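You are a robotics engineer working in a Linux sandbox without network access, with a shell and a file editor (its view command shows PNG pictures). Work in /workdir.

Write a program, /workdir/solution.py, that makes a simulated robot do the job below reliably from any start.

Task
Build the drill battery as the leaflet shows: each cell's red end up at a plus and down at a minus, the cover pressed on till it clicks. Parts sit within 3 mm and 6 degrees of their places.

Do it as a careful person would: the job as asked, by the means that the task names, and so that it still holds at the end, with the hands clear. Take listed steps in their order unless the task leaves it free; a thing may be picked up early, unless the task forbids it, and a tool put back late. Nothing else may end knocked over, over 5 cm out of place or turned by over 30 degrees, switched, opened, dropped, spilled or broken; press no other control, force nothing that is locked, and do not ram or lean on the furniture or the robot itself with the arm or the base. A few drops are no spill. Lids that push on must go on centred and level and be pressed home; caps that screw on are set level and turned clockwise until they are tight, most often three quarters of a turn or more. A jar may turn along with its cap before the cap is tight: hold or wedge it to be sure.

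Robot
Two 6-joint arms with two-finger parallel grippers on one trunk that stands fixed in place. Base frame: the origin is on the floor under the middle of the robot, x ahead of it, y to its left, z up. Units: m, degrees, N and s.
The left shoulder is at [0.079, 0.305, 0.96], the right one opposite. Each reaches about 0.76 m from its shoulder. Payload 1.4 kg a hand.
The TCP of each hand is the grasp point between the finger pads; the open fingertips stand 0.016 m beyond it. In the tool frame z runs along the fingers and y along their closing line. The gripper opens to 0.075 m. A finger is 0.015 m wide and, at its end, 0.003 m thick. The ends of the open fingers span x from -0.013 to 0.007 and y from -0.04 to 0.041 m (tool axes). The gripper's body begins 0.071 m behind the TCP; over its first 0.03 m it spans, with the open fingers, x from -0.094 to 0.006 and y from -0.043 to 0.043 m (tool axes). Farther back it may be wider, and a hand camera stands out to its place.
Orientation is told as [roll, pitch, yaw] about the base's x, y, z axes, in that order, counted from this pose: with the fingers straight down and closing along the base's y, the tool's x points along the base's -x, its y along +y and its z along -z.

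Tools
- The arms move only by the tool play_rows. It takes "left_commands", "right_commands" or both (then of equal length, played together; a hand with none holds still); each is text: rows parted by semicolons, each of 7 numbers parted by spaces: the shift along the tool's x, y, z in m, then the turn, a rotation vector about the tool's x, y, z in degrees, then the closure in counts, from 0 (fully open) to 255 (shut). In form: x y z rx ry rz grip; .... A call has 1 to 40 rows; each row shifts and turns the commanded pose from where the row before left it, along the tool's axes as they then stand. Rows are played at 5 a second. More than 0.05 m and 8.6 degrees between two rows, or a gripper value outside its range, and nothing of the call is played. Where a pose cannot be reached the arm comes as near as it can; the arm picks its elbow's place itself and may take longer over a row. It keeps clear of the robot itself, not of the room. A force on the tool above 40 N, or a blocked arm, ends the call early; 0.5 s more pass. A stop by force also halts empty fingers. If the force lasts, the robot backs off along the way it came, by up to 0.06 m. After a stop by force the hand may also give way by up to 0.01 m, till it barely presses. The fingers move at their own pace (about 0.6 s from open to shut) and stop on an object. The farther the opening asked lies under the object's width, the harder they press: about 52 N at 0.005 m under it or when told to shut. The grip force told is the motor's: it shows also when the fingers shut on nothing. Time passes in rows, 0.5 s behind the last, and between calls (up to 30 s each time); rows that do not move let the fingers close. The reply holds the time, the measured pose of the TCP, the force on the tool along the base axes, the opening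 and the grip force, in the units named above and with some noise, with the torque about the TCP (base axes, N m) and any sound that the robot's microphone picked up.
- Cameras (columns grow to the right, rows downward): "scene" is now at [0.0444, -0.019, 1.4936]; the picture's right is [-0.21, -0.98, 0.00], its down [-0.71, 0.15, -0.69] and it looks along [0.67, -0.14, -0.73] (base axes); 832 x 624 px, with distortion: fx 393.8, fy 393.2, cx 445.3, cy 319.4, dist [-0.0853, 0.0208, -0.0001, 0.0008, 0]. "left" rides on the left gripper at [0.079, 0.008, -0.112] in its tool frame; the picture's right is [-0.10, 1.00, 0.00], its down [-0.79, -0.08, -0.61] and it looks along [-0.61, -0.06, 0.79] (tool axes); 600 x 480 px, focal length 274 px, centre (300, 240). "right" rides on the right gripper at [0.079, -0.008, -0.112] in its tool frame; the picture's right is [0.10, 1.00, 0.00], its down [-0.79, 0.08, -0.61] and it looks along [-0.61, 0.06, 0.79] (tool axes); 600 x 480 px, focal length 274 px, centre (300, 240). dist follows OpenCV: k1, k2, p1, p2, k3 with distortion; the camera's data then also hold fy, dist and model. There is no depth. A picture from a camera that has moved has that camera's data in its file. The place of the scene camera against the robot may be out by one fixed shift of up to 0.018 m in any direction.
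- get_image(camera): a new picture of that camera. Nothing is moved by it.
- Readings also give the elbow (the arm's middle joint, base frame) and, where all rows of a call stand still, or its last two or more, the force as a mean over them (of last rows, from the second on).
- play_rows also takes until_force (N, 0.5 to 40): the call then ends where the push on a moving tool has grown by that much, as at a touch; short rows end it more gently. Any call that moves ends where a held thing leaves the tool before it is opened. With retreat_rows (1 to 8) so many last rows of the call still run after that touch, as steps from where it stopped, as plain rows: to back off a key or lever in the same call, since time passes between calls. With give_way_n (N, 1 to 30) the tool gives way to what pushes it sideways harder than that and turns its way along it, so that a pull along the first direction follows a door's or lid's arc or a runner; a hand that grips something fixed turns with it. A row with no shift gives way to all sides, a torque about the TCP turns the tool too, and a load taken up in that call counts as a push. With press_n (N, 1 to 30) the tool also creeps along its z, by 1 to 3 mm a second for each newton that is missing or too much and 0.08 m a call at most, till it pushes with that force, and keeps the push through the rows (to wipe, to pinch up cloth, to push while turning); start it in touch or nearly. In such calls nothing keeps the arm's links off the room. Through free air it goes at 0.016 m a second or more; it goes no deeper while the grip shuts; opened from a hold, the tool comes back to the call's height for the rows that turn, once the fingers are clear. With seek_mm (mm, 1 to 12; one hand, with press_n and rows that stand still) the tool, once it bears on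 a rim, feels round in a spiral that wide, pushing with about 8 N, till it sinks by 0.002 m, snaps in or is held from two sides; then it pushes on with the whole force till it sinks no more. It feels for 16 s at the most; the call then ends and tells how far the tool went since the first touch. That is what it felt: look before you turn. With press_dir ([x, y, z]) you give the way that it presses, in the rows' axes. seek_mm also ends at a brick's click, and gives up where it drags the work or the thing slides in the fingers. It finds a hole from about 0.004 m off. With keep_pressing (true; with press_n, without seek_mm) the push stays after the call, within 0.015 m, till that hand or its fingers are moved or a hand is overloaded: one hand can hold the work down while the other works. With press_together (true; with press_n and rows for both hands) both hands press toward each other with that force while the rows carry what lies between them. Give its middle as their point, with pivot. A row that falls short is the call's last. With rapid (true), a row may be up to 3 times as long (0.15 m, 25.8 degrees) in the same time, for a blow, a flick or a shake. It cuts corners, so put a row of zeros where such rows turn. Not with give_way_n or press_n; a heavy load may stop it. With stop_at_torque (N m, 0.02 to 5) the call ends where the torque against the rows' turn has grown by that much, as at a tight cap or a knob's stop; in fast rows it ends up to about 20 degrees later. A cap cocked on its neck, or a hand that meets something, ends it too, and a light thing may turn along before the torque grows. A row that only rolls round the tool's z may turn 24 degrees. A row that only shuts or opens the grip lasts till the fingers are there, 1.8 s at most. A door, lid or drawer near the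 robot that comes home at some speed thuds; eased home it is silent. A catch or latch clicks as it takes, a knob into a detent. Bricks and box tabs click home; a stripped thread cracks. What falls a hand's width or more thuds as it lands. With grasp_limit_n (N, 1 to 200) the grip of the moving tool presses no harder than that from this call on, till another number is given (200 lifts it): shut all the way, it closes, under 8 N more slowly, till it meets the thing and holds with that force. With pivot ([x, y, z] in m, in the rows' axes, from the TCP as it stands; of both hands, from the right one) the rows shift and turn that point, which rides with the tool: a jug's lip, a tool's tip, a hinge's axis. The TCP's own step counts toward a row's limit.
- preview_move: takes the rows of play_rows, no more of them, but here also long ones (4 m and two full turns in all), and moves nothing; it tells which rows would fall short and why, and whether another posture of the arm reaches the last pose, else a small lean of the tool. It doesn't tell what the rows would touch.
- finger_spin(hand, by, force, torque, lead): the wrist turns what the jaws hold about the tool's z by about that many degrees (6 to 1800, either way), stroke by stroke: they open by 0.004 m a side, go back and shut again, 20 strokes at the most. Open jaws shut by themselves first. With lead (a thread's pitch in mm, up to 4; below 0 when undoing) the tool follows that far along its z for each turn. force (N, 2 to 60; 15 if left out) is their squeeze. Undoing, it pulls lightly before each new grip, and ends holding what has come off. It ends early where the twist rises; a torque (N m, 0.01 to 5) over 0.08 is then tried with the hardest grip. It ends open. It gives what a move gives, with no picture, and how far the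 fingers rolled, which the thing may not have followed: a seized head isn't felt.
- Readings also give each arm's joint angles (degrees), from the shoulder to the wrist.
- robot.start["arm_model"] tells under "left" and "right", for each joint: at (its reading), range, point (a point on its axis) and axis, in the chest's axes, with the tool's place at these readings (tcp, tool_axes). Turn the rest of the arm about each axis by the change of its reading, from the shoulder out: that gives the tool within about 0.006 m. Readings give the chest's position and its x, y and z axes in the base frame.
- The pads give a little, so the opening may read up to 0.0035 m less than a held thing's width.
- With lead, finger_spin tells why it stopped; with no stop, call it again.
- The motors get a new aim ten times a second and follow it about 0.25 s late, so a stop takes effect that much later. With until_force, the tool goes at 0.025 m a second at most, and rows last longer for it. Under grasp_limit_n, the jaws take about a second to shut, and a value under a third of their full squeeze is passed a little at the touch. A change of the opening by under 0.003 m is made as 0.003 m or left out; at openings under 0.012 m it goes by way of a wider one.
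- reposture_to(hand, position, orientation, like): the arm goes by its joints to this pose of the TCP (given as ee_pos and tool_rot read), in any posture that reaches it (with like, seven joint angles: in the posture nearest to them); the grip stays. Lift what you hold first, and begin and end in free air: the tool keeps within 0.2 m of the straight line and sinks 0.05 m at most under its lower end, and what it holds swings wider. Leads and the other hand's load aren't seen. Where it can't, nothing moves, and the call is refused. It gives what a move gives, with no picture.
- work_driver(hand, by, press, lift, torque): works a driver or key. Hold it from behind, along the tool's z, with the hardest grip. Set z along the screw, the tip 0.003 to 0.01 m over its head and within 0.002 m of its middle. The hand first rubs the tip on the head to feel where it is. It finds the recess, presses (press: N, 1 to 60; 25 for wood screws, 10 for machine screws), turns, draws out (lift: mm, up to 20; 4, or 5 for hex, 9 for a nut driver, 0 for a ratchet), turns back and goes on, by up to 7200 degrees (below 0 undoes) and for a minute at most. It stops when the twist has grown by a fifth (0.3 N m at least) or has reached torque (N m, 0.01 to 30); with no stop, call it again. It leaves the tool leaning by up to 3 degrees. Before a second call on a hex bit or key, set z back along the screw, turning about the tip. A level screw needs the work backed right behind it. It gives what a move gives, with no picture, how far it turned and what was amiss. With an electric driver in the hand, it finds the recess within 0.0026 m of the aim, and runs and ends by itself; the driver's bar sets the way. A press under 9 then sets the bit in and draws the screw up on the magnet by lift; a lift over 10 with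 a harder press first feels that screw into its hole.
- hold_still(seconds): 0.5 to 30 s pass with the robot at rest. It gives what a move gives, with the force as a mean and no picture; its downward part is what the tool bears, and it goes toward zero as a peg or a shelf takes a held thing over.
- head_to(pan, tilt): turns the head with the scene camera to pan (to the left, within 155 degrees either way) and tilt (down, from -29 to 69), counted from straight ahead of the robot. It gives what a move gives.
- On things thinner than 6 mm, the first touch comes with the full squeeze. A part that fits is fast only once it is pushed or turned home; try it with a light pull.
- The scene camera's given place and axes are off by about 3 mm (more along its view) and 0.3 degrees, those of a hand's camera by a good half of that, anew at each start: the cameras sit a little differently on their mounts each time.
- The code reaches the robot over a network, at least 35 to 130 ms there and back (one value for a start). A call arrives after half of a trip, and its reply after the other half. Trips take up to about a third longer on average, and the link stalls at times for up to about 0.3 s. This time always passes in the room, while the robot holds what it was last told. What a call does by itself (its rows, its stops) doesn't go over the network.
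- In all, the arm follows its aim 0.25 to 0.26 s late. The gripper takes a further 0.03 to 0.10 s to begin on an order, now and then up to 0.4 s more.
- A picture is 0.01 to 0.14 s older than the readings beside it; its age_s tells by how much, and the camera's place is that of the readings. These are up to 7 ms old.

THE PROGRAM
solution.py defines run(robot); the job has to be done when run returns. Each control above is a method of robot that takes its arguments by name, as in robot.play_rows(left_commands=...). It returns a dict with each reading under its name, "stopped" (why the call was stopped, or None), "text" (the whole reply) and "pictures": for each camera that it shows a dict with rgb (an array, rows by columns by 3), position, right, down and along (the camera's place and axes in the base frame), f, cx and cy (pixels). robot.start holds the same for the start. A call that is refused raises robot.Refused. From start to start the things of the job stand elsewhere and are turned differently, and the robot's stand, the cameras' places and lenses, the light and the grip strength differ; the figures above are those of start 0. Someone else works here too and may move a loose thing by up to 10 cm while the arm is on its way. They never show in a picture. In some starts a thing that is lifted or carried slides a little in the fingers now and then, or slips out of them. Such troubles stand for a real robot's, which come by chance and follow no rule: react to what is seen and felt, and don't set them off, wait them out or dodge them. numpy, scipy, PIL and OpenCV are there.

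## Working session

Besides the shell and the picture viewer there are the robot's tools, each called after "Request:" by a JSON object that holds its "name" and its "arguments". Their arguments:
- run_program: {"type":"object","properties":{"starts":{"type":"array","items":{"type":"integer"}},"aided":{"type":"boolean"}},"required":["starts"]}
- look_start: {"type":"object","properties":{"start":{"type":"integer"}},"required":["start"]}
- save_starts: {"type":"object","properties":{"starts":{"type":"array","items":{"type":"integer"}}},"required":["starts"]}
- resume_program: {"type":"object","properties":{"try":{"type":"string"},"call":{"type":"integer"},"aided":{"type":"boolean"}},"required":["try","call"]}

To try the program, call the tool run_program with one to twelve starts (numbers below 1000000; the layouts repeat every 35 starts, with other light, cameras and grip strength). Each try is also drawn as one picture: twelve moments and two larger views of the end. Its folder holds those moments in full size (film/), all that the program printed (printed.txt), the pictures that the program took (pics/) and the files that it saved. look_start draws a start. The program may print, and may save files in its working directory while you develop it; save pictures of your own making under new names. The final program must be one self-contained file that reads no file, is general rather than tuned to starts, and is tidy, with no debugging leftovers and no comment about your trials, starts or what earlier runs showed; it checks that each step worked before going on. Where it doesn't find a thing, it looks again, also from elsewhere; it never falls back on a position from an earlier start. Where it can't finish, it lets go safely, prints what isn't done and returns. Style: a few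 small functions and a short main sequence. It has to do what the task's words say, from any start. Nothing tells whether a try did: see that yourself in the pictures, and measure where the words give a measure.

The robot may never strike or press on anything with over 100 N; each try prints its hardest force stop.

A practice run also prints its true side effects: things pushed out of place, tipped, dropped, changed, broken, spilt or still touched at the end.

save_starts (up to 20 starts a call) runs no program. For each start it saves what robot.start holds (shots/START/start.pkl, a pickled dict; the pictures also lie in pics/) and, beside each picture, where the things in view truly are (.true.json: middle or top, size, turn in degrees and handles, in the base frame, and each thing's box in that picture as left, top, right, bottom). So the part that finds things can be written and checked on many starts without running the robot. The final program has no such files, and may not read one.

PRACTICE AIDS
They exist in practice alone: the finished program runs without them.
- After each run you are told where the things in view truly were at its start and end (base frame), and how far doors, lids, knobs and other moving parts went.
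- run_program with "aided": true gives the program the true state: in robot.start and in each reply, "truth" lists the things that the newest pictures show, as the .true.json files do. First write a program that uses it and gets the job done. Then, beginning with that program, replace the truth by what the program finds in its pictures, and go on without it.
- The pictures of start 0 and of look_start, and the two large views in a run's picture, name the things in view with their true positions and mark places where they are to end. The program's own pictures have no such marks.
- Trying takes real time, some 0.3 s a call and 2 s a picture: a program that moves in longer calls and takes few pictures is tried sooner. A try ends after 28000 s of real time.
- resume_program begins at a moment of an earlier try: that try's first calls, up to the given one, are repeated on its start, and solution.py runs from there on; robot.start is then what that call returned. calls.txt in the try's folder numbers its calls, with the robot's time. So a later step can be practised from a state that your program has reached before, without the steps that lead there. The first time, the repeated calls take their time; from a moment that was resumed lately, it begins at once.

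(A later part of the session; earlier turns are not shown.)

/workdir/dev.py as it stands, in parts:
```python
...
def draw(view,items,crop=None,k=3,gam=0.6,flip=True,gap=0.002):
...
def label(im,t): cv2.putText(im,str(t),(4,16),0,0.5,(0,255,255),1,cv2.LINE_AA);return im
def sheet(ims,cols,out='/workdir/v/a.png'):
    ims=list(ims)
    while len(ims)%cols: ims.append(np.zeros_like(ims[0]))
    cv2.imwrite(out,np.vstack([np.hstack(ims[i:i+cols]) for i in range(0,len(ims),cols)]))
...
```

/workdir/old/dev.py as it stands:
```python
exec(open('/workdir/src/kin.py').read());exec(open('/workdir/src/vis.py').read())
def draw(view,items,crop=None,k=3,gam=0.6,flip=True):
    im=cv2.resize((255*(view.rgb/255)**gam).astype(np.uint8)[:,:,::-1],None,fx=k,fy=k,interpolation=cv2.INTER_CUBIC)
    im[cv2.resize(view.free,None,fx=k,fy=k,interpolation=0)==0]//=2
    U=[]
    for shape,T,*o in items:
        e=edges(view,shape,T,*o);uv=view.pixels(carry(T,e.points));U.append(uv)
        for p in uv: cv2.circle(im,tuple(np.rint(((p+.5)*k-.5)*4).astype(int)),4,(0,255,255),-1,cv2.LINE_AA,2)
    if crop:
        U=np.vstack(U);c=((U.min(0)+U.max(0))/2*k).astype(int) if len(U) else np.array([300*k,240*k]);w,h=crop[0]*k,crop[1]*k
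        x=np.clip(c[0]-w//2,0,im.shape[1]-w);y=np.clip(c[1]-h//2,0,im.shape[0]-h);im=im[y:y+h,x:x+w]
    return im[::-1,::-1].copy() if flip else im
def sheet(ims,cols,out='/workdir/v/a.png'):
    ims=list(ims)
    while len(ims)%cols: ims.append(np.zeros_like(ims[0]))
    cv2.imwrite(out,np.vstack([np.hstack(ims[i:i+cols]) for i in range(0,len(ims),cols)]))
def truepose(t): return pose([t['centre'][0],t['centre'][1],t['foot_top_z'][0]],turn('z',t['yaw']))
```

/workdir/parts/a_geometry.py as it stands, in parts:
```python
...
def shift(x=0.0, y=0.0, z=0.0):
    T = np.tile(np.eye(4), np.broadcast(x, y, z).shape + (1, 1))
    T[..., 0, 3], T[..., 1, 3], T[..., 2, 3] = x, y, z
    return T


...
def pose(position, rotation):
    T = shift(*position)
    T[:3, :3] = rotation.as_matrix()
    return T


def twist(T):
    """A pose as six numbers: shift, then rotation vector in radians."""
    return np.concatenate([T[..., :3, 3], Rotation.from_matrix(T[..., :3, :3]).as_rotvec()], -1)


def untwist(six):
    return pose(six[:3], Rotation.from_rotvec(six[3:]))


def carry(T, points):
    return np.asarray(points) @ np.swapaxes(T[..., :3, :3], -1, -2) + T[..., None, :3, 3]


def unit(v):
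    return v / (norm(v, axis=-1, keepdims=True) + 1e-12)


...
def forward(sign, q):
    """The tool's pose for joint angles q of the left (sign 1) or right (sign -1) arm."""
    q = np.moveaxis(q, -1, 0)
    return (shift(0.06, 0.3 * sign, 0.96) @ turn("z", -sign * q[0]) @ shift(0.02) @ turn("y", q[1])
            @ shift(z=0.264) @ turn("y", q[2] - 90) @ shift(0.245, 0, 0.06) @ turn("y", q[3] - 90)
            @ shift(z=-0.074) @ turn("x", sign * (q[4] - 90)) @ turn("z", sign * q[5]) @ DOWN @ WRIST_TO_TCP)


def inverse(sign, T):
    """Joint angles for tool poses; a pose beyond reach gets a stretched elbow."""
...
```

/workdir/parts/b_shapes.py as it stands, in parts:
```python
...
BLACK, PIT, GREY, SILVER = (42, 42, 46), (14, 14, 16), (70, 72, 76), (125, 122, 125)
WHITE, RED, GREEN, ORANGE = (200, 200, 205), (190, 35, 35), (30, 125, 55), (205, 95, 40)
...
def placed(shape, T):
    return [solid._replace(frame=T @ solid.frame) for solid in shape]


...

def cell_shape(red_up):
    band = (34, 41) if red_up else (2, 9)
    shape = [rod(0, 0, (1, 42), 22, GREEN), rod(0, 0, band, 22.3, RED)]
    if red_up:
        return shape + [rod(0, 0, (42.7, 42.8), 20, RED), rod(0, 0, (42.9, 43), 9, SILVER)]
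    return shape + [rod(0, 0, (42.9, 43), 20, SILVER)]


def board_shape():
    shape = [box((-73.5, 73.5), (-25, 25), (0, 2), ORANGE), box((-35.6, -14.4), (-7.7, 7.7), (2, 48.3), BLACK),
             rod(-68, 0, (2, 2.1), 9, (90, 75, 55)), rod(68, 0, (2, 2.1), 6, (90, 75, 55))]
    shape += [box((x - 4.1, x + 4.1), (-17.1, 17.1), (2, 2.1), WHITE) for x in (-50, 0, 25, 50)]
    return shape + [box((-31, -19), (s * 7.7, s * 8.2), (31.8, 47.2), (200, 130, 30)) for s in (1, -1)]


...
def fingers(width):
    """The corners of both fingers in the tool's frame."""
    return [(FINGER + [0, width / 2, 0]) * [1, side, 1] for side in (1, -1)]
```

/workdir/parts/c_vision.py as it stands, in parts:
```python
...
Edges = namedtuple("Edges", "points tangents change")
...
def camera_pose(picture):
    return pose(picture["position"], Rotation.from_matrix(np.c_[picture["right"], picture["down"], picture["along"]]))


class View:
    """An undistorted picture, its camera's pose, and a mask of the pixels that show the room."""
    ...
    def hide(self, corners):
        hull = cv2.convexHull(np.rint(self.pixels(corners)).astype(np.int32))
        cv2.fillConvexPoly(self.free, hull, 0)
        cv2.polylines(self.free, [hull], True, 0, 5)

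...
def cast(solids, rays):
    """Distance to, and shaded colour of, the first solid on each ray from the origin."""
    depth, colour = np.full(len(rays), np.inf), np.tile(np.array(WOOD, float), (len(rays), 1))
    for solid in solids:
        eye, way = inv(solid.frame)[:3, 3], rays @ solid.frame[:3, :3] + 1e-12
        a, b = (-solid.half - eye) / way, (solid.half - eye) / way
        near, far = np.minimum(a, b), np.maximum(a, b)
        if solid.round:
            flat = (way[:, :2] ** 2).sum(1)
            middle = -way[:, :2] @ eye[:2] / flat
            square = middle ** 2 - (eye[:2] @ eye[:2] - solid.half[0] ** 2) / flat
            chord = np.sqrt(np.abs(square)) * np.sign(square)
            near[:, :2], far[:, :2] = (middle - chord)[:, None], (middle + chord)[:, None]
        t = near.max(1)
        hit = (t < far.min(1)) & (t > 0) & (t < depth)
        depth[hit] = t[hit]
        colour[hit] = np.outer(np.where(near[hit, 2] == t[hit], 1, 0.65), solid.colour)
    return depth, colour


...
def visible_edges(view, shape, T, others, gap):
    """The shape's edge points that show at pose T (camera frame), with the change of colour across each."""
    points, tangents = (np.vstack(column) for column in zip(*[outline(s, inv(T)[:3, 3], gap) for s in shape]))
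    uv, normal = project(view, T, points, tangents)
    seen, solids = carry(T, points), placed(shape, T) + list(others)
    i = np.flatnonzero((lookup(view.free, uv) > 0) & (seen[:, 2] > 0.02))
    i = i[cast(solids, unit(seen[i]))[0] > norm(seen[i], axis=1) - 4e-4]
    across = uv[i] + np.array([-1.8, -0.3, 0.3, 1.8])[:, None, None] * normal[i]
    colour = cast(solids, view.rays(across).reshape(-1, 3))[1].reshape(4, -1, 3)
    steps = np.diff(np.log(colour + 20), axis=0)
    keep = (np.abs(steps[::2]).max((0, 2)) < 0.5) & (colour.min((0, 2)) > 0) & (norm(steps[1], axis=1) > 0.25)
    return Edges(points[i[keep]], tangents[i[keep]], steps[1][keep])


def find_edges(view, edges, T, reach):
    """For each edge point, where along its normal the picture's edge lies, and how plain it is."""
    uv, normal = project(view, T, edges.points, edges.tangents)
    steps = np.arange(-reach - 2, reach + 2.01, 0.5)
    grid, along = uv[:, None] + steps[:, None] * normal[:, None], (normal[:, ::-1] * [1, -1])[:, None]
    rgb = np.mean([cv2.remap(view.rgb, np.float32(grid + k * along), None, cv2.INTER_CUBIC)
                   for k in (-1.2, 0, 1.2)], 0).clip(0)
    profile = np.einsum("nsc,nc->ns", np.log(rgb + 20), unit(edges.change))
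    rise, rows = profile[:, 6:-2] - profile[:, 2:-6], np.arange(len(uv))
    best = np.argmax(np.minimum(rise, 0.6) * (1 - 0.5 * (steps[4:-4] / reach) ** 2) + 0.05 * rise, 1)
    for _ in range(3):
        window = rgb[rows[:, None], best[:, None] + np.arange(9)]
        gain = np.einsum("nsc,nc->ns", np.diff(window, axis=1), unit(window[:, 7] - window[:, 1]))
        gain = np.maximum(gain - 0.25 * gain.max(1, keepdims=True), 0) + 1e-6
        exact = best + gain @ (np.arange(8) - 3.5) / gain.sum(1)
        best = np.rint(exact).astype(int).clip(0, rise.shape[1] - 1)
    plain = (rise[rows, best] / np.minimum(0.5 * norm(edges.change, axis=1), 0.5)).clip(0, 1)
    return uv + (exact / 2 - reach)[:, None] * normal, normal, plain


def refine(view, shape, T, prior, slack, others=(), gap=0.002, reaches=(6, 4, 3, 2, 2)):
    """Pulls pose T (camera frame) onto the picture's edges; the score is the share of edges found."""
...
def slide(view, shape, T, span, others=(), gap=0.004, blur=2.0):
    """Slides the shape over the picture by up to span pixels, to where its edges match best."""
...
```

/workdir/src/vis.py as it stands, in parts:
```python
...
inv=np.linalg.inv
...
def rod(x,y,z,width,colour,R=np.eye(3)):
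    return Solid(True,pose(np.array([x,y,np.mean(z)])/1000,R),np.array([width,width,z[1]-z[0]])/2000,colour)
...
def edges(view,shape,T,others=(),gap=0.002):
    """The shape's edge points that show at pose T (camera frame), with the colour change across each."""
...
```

View /workdir/v/a.png

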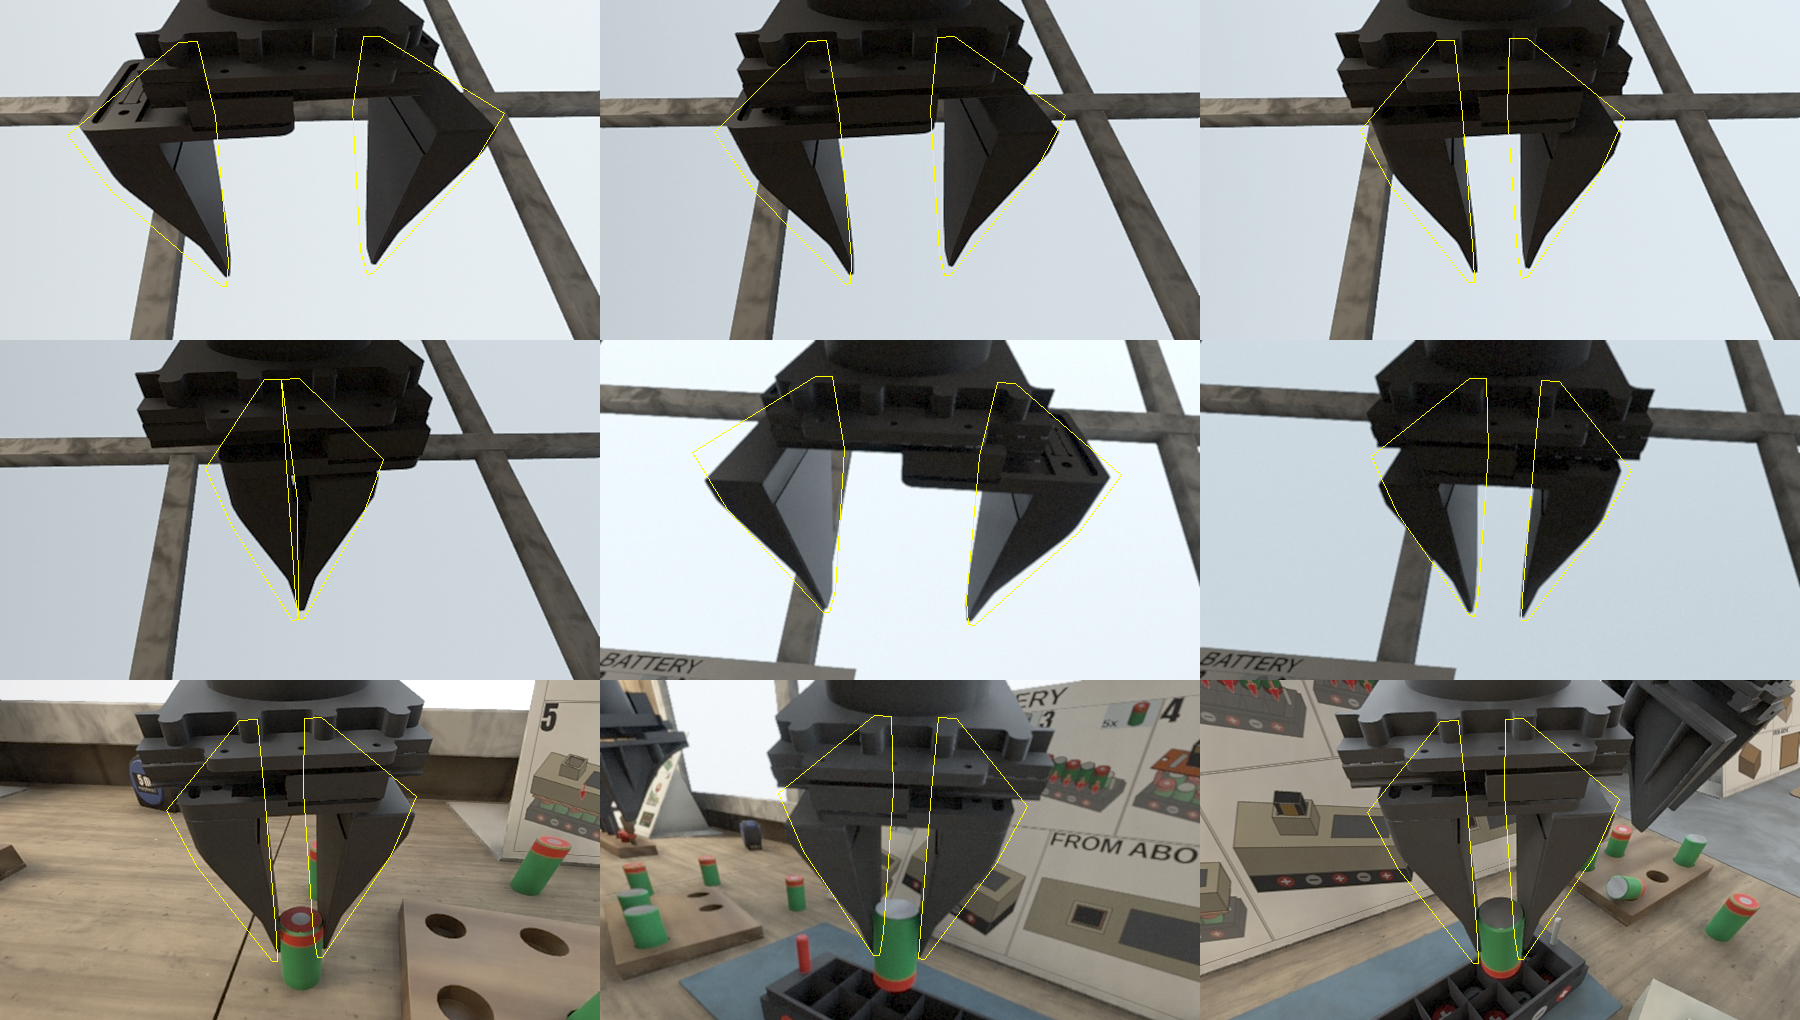

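```bash
cd /workdir && python - <<'E'
import re
p='parts/c_vision.py';s=open(p).read()
s=s.replace('''    return Edges(points[i[keep]], tangents[i[keep]], steps[1][keep])
''','''    change = steps[1][keep]
    hue = change - change.mean(1, keepdims=True)
    return Edges(points[i[keep]], tangents[i[keep]], np.where(norm(hue, axis=1, keepdims=True) > 0.5, hue, change))
''')
open(p,'w').write(s)
E
cat > t1.py <<'E'
from dev import *
log=pickle.load(open('runs/007_start18/log.pkl','rb'))
ims=[]
for i0,p,K in((10,(0.371,0.359,0.74),PLUS_CELL),(17,(0.414,-0.244,0.744),MINUS_CELL),(24,(0.333,0.171,0.744),MINUS_CELL)):
  for i in range(i0,i0+6):
    r=log[i];v=View(r['pictures'][r['side']]);E=inv(r['T'])@v.pose
    held=i>=i0+3
    for f in fingers(r['w']): v.hide(carry(inv(E),f[f[:,0]>0] if held else f))
    if i<=i0+3: T0=inv(v.pose)@shift(*p)
    o=placed([rod(0,0,(0,13),30)],T0) if i<=i0+3 and p[2]>.741 else []
    T=slide(v,K.shape,T0,30,o,gap=.002).pose
    o=placed([rod(0,0,(0,13),30)],T) if o else []
    f=refine(v,K.shape,T,T0,(.02,.02,.02,.1,.1,.01),o,gap=.001)
    f=refine(v,K.shape,f.pose,T0,(.02,.02,.02,.1,.1,.01),o,gap=.001,reaches=(2,2,2))
    X=E@f.pose;W=v.pose@f.pose
    print(i,r['tag'],round(f.score,2),'tool',(X[:3,3]*1000).round(2),np.degrees(X[:2,2]).round(1),'world',((W[:3,3]-p)*1000).round(1),np.degrees(W[:2,2]).round(1))
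    ims.append(label(draw(v,[(K.shape,f.pose,o)],(100,120),3,gap=.001),i))
sheet(ims,6)
E
python t1.py
```

```text
10 hover 0.85 tool [ 10.23   2.22 100.13] [-12.3  -2.4] world [-4.6 -1.9 -0. ] [ 3.8 -1. ]
11 near 0.83 tool [19.27  1.06 74.39] [-14.2  -2.3] world [-3.7 -2.2 -0.4] [ 4.1 -0.9]
12 at 0.74 tool [ 7.69 -0.44 35.02] [-13.5  -2.4] world [-2.  -2.3  0.2] [ 4.6 -1. ]
13 shut 0.74 tool [ 7.72 -2.33 34.64] [-13.6  -0.4] world [-1.6 -3.2  0.5] [4.3 0.9]
14 up 0.72 tool [ 7.48 -2.16 34.64] [-13.4  -0.4] world [-5.8 -5.7 73.3] [4.5 1. ]
15 case 0.56 tool [ 6.4  -1.77 35.63] [-13.8  -0.5] world [  13.6 -419.2   61.3] [-0.8  1. ]
17 hover 0.51 tool [21.08  1.57 92.25] [-22.1   0.1] world [4.6 6.7 3.6] [-0.9 -0.6]
18 near 0.5 tool [30.34  1.55 64.88] [-23.4  -0.1] world [3.3 5.6 3.6] [-1.4 -0.9]
19 at 0.5 tool [12.    1.89 25.91] [-21.8  -0.2] world [1.3 3.2 4.1] [-2.4 -0.9]
20 shut 0.41 tool [10.52  0.8  29.26] [-22.9   1.4] world [6.  3.4 1.6] [-1.7  0.6]
21 up 0.55 tool [16.28  0.59 24.98] [-26.2   1.4] world [-10.7   0.9  75.7] [3.3 1.4]
22 case 0.53 tool [16.96  1.38 23.04] [-24.6   0.6] world [-33.9 194.9  59. ] [-4.1 -2.4]
24 hover 0.5 tool [ 8.13  1.87 87.19] [-5.9 -1.1] world [-3.6  5.4 10.3] [ 4.1 -2.5]
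25 near 0.54 tool [ 4.51  1.45 65.17] [-5.  -1.1] world [-1.3  3.6  7.8] [ 4.  -2.5]
26 at 0.77 tool [-0.75  1.24 27.72] [-0. -1.] world [3.4 1.1 4.3] [-0.2 -0.8]
27 shut 0.61 tool [-0.13 -2.99 26.96] [-0.2  1. ] world [ 1.6 -2.3  5. ] [0.6 0.8]
28 up 0.68 tool [ 0.13 -2.28 31.5 ] [-4.1 -0.1] world [-1.   0.2 75.8] [ 4.7 -2. ]
29 case 0.62 tool [ 1.28 -1.92 27.63] [-3.1  0.1] world [  50.8 -227.9   66.1] [-1.3  1.6]
```

View /workdir/v/a.png

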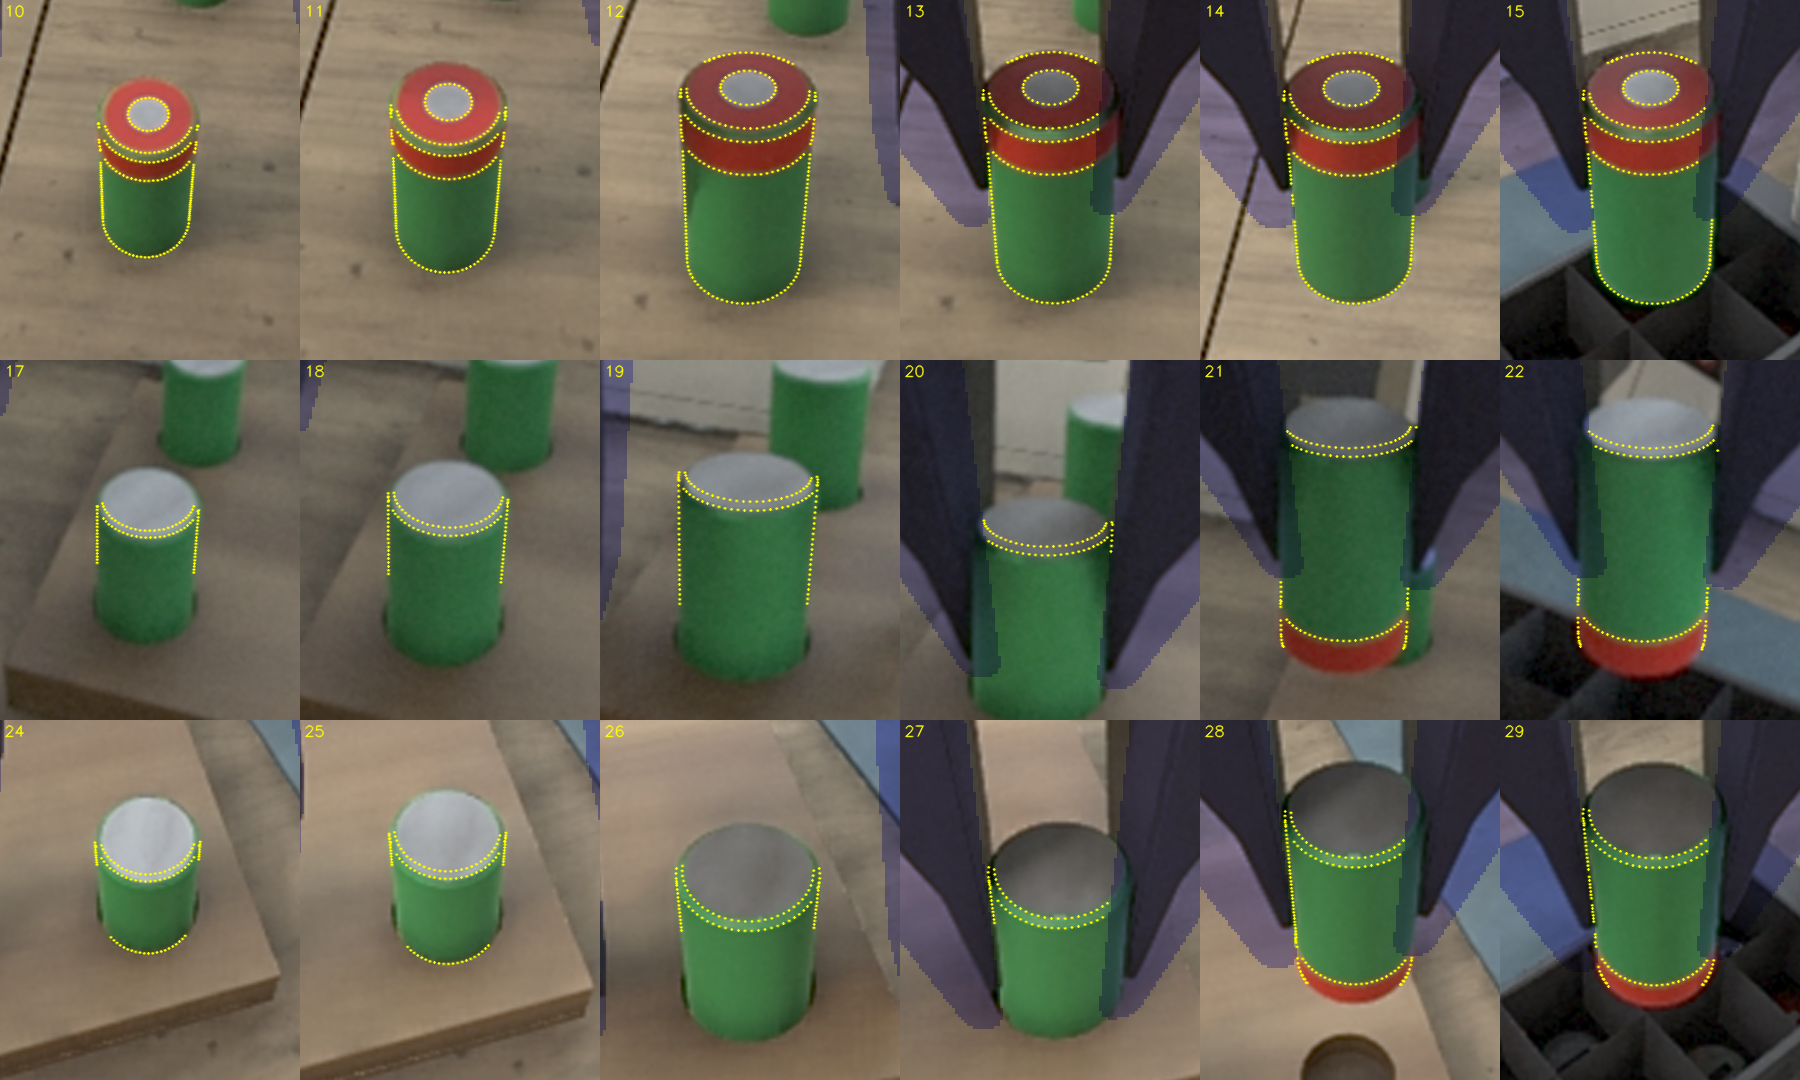

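```bash
cd /workdir && python - <<'E'
p='parts/c_vision.py';s=open(p).read()
s=s.replace("np.where(near[hit, 2] == t[hit], 1, 0.65)","np.where((near[hit, 2] == t[hit]) | solid.round, 1, 0.65)")
s=s.replace('''        gain = np.einsum("nsc,nc->ns", np.diff(window, axis=1), unit(window[:, 7] - window[:, 1]))
''','''        gain = np.einsum("nsc,nc->ns", np.diff(window, axis=1), unit(window[:, 7] - window[:, 1]))
''')
s=s.replace('''    for _ in range(3):
        window =''','''    rgb -= rgb.mean(2, keepdims=True) * (np.abs(edges.change.sum(1)) < 1e-6)[:, None, None]
    for _ in range(3):
        window =''')
open(p,'w').write(s)
p='parts/b_shapes.py';s=open(p).read()
a=s.index('def cell_shape');b=s.index('def board_shape')
s=s[:a]+'''def cell_shape(red_up):
    if red_up:
        return [rod(0, 0, (1, 42), 22, GREEN), rod(0, 0, (34, 41), 22.3, RED),
                rod(0, 0, (42.7, 42.8), 20, RED), rod(0, 0, (42.9, 43), 9, SILVER)]
    return [rod(0, 0, (9, 42), 22, GREEN), rod(0, 0, (2, 9), 22.3, RED), rod(0, 0, (42.9, 43), 20, SILVER)]


'''+s[b:]
open(p,'w').write(s)
E
sed -i 's/for f in fingers(r\[.w.\]): v.hide.*/for f in fingers(r["w"]): held or v.hide(carry(inv(E),f))/; s/(0,13),30)/(0,14),22.6)/g' t1.py; python t1.py
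```

```text
10 hover 0.79 tool [10.19  2.28 99.93] [-12.2  -2.4] world [-4.6 -1.8  0.2] [ 3.7 -1. ]
11 near 0.78 tool [19.29  1.22 73.96] [-14.1  -2.5] world [-3.8 -2.1  0.1] [ 4.  -1.1]
12 at 0.75 tool [ 7.36 -0.6  35.62] [-13.7  -2.2] world [-1.5 -2.4 -0.3] [ 4.7 -0.8]
13 shut 0.7 tool [ 7.38 -2.21 35.25] [-13.8  -0.6] world [-1.2 -3.  -0.1] [4.5 0.7]
14 up 0.69 tool [ 6.99 -2.13 35.5 ] [-13.5  -0.5] world [-5.2 -5.6 72.6] [4.7 0.9]
15 case 0.56 tool [ 6.38 -1.57 35.93] [-14.2  -0.7] world [  13.7 -419.1   61. ] [-0.6  0.6]
17 hover 0.59 tool [23.22  1.09 91.87] [-22.7   0.5] world [2.6 5.9 3. ] [-0.2 -0.1]
18 near 0.57 tool [31.98  1.13 64.44] [-23.3   0.2] world [1.7 4.9 3.3] [-1.6 -0.6]
19 at 0.46 tool [13.79  1.85 27.7 ] [-23.6  -0.2] world [0.5 3.1 1.7] [-0.3 -0.6]
20 shut 0.28 tool [17.4   1.37 24.48] [-24.7   0.2] world [-2.2  2.5  3. ] [ 0.4 -0.2]
21 up 0.57 tool [15.21  0.86 25.51] [-22.5   0.3] world [-9.6  1.4 75.6] [-0.6 -0.3]
22 case 0.58 tool [15.13  1.65 26.82] [-23.3   0. ] world [-31.1 196.9  56.6] [-4.9 -3.5]
24 hover 0.58 tool [ 6.96  1.91 88.78] [-3.6 -1.1] world [-2.5  5.   8.7] [ 2.  -1.7]
25 near 0.57 tool [ 3.77  1.42 65.27] [-2.4 -0.9] world [-0.6  3.3  7.7] [ 1.7 -1.4]
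26 at 0.51 tool [ 0.92  1.35 26.56] [-1.5 -1.1] world [1.9 1.8 5.4] [ 1.1 -1.5]
27 shut 0.39 tool [-0.22 -1.91 28.15] [-1.5 -0.5] world [ 2.1 -1.3  3.8] [ 1.3 -1. ]
28 up 0.64 tool [ 1.63 -2.12 28.48] [-3.8 -0.1] world [-2.3  0.8 78.8] [ 4.5 -1.9]
29 case 0.58 tool [ 1.39 -1.98 28.25] [-4.2  0. ] world [  50.7 -227.9   65.5] [-0.4  1.1]
```

View /workdir/v/a.png

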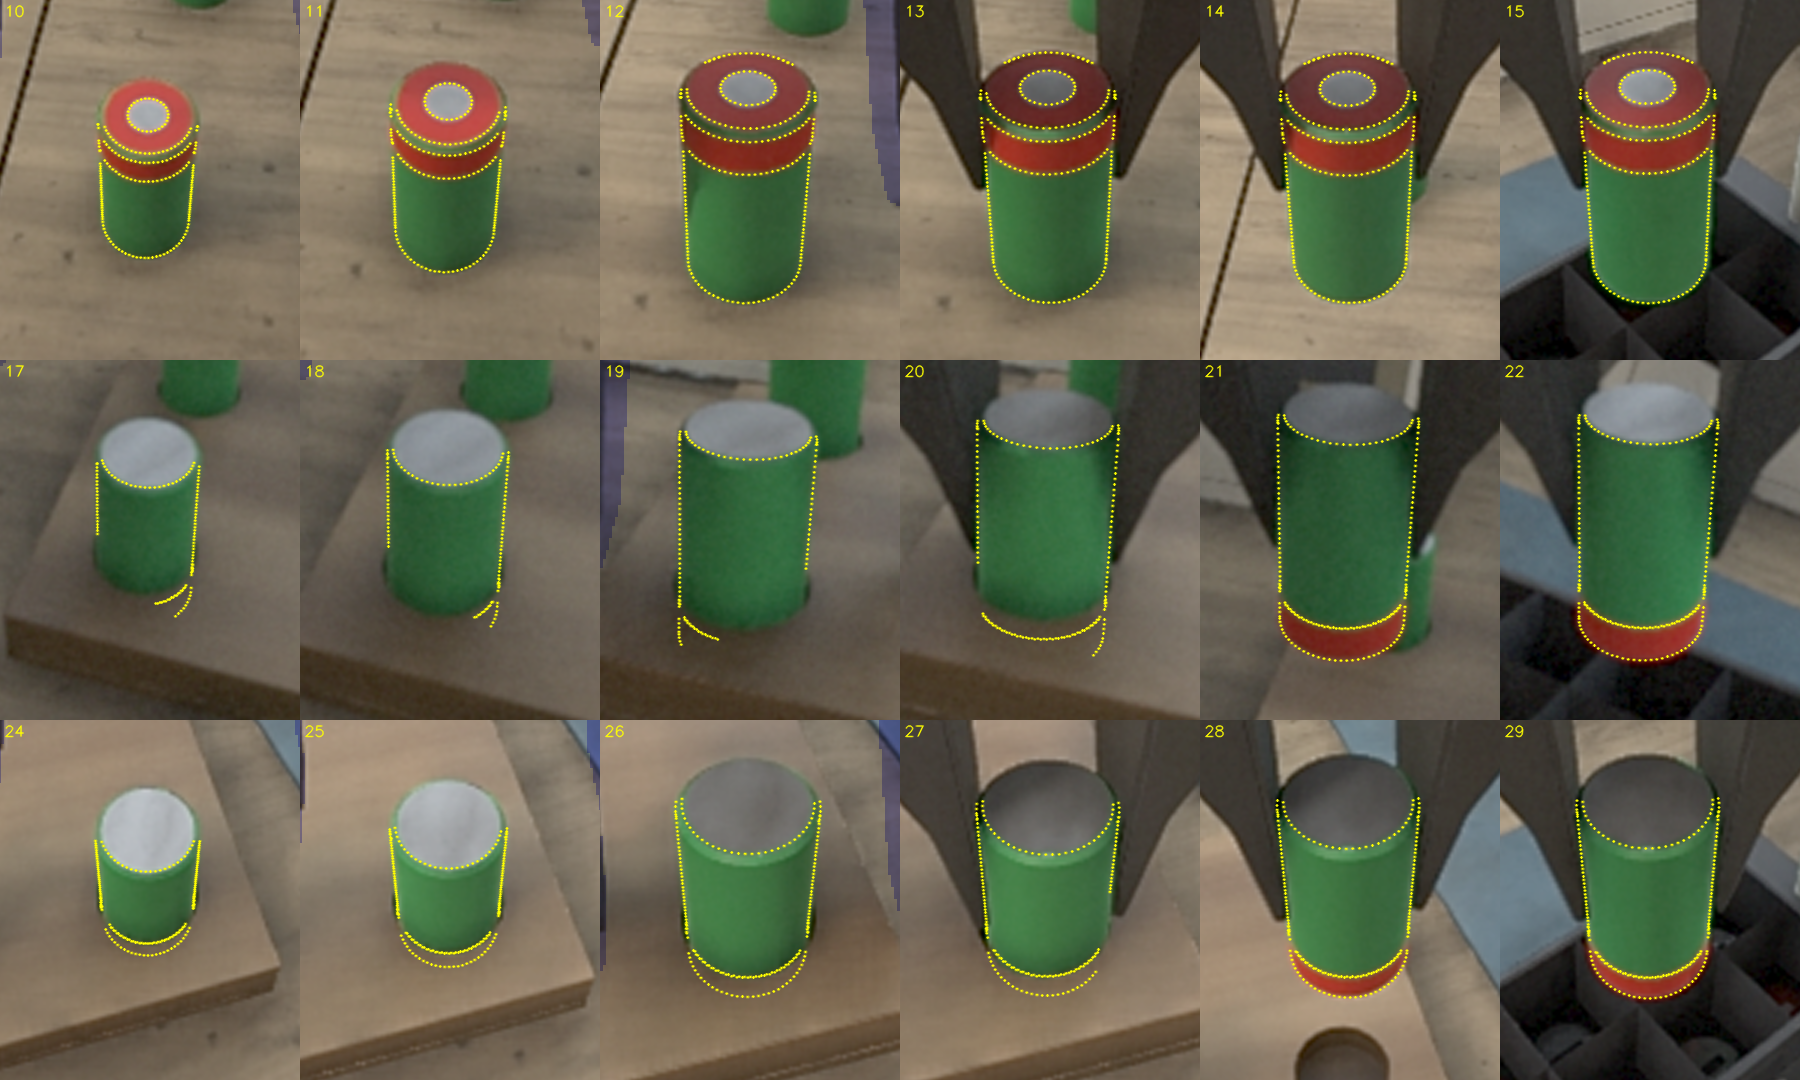

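```bash
cd /workdir && cat > parts/d_arm.py <<'E'
# ---------------------------------------------------------------- an arm

DRAG = np.array([0.45, 1.75, 1.15, 1.3, 0.95, 0.87])
ERROR_SPREAD = np.r_[0.7, 1, 1, 4, 3, 3, [0.015] * 3, [0.002] * 3]
PARKED = np.array([-50, -5, 103, 72, 90, 0.0])
WIDEST = 0.075


class Arm:
    """Moves one arm despite its joints' friction, and learns how far its readings are off.

    q holds the joint readings and aim the joint angles last commanded; each joint trails its aim by drag.
    errors holds six joint offsets, a shift of the arm's base and a shift of its camera.
    """

    def __init__(self, robot, side):
        self.robot, self.side, self.sign = robot, side, 1 if side == "left" else -1
        self.read(robot.start)
        self.aim, self.drag, self.closure = self.q.copy(), DRAG.copy(), 0
        self.mount = inv(forward(self.sign, self.q)) @ camera_pose(robot.start["pictures"][side])
        self.errors, self.sightings, self.centrings = np.zeros(12), [], []

    def read(self, reply):
        turned = Rotation.from_euler("xyz", reply[self.side + "_tool_rot"], degrees=True)
        self.q = inverse(self.sign, pose(reply[self.side + "_ee_pos"], turned) @ DOWN)
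        self.width, self.reply = reply[self.side + "_width"], reply

    def tool(self, q=None):
        return shift(*self.errors[6:9]) @ forward(self.sign, (self.q if q is None else q) + self.errors[:6])

    def eye(self):
        return shift(*self.errors[9:]) @ self.mount

    def joints(self, T):
        return inverse(self.sign, shift(*-self.errors[6:9]) @ T) - self.errors[:6]

    def look(self):
        view = View(self.robot.get_image(camera=self.side)["pictures"][self.side])
        self.q = inverse(self.sign, view.pose @ inv(self.mount))
        view.pose = self.tool() @ self.eye()
        return view

    def calibrate(self):
        """Fits the errors to where things were seen, and to held things lying midway between the fingers."""
        def misfit(errors):
            self.errors = errors
            seen = twist(inv(known) @ self.tool(q) @ self.eye() @ found) / spread
            aside = [(self.eye() @ point)[1] / 3e-4 for point in self.centrings]
            return np.r_[np.arcsinh(seen.ravel()), aside, errors / ERROR_SPREAD]

        q, found, known, spread = (np.array(column) for column in zip(*self.sightings))
        self.errors = least_squares(misfit, self.errors, x_scale=ERROR_SPREAD).x

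    def play(self, aims, **options):
        """Commands the joint angles row by row, splitting rows that are too long."""
        route = [self.aim]
        for aim in aims:
            step = twist(inv(forward(self.sign, route[-1])) @ forward(self.sign, aim))
            count = int(max(norm(step[:3]) / 0.044, norm(step[3:]) / 0.135)) + 1
            route += list(np.linspace(route[-1], aim, count + 1)[1:])
        poses = forward(self.sign, np.array(route))
        steps = twist(inv(poses[:-1]) @ poses[1:]) * np.repeat([1, 180 / np.pi], 3)
        rows = [" ".join("%.6f" % value for value in step) + " %d" % self.closure for step in steps]
        for first in range(0, len(rows), 40):
            commands = {self.side + "_commands": ";".join(rows[first:first + 40])}
            self.read(self.robot.play_rows(**commands, **options))
            trace("play", self, route[min(first + 40, len(rows))], len(rows))  #DBG
            if self.reply["stopped"]:
                self.aim = self.q.copy()
                return False
        self.aim = route[-1]
        return True

    def follow(self, path, touching=False):
        """Moves along joint angles, leading each joint by its drag, and learns the drag from free moves."""
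        start = self.q
        way = np.sign(np.diff([start, *path], axis=0)) * (np.abs(path - start).max(0) > 0.15)
        aims = np.where(way, path + way * self.drag, start)
        if self.play([*aims, aims[-1]]) and not touching:
            slid = way[-1] * (self.q - [start, *path][-min(len(path) + 1, 5)]) > 0.4
            excess = (path[-1] - self.q) * slid
            trace("follow", self, start, path[-1], way[-1], slid)  #DBG
            self.aim = self.aim - 0.5 * excess.clip(-5, 5)
            self.drag = (self.drag + 0.2 * way[-1] * excess.clip(-0.5, 0.5)).clip(0.4 * DRAG, 2 * DRAG)

    def glide(self, goal, pace=0.012, touching=False):
        """Moves the tool straight to the goal, by pace metres a row at most."""
        here = self.tool()
        step = twist(inv(here) @ goal)
        count = int(max(norm(step[:3]), 0.2 * norm(step[3:])) / pace) + 1
        line = np.array([here @ untwist(step * k / count) for k in range(1, count + 1)])
        self.follow(self.joints(line).clip(LOWEST - 2, HIGHEST + 2), touching)

    def settle(self, goal, held, weights, tolerance):
        """Nudges as few joints as will do, till the held frame lies within tolerance of the goal."""
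        for attempt in range(9):
            misses = twist(inv(goal) @ self.tool(self.q + np.eye(7, 6, -1) * 0.1) @ held) * weights
            trace("settle", self, misses[0])  #DBG
            if norm(misses[0]) < tolerance * (1 + attempt / 10):
                return
            slopes, choices = (misses[1:] - misses[0]).T / 0.1, []
            for used in map(np.array, product((0, 1), repeat=6)):
                lever = slopes * used
                step = -np.linalg.solve(lever.T @ lever + np.eye(6) * 1e-8, lever.T @ misses[0])
                step = np.sign(step) * np.maximum(np.abs(step), 0.25 + 0.03 * attempt) * used
                if used.any():
                    choices.append((norm(misses[0] + slopes @ step) ** 2 + norm(0.17 * lever) ** 2, step))
            self.follow(np.array([self.q + min(choices, key=lambda choice: choice[0])[1]]))

    def set_opening(self, opening):
        self.closure = int(round(255 * (1 - min(opening, WIDEST) / WIDEST)))

    def grip(self, opening):
        self.set_opening(opening)
        self.play([self.q, self.q])
E
cat > parts/z_debug.py <<'E'
import pickle as _pickle
_LOG=[];_TXT=[]
np.set_printoptions(precision=2,suppress=True,linewidth=200)
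def mm(T):
    t=twist(T);return np.r_[t[:3]*1000,np.degrees(t[3:])].round(1)
_ROBOT=[None,0,0.]
def note(*a):
    with open('notes.txt','a') as f: print('[%d %.0f]'%(_ROBOT[1],_ROBOT[2]),*a,file=f)
def trace(kind,arm,*a):
    r=arm.reply
    if kind=='play':
        _LOG.append((kind,arm.side,arm.q.copy(),a[0].copy(),r[arm.side+'_contact_force'],r[arm.side+'_wrist_torque'],r.get(arm.side+'_mean force'),_ROBOT[1]))
        extra=[l for l in r['text'].split('\n') if not l.startswith(('clock','left_','right_','chest','head '))]
        if extra or r['stopped']: note('TEXT',r['stopped'],extra)
    else: _LOG.append((kind,arm.side,arm.drag.copy(),*a,_ROBOT[1]))
def keep(*a): _LOG.append((*a,_ROBOT[1]))
class _Spy:
    def __init__(s,r): s.r=r;s.start=r.start;s.Refused=r.Refused;s.truth=r.start.get('truth')
    def __getattr__(s,n):
        def call(**k):
            _ROBOT[1]+=1
            r=getattr(s.r,n)(**k);_ROBOT[2]=r.get('clock',_ROBOT[2])
            if n=='get_image':
                s.truth=r.get('truth');p=dict(r['pictures'][k['camera']])
                _LOG.append(('pic',k['camera'],p,s.truth,_ROBOT[1]))
            return r
        return call
_run=run
def run(robot):
    _ROBOT[0]=_Spy(robot)
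    try: _run(_ROBOT[0])
    finally:
        for k,l in enumerate(_LOG):
            if l[0]=='pic': l[2]['rgb']=cv2.imencode('.png',np.ascontiguousarray(l[2]['rgb']))[1]
        _pickle.dump(_LOG,open('log.pkl','wb'))
E
cat > build.py <<'E'
import glob,sys,re
final='final' in sys.argv
extra=[a for a in sys.argv[1:] if a.endswith('.py')]
files=sorted(glob.glob('/workdir/parts/[a-y]_*.py'))+extra+([] if final else ['/workdir/parts/z_debug.py'])
text='\n\n'.join(open(f).read() for f in files)
if final: text=''.join(l for l in text.splitlines(True) if '#DBG' not in l)
open('/workdir/solution.py','w').write(text);compile(text,'solution.py','exec');print(len(text.splitlines()),'lines')
E
cat > x_survey.py <<'E'
def run(robot):
    arms=[Arm(robot,s) for s in('left','right')]
    for a in arms:
        k=(1-np.cos(np.linspace(0,np.pi,14)[1:]))/2
        a.follow(a.q+np.outer(k,PARKED-a.q));note(a.side,a.q-PARKED,a.tool()[:3,3])
    robot.head_to(pan=0,tilt=56)
    robot.get_image(camera='scene')
    robot.head_to(pan=0,tilt=66)
    robot.get_image(camera='scene')
E
python build.py x_survey.py; ls runs/007_start18/pics | head -5; du -sh runs; df -h /workdir | tail -1
```

```text
522 lines
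000_left.json
000_left.png
000_right.json
000_right.png
000_scene.json
145M	runs
/dev/vda        252G  1.7G   80G   2% /
```

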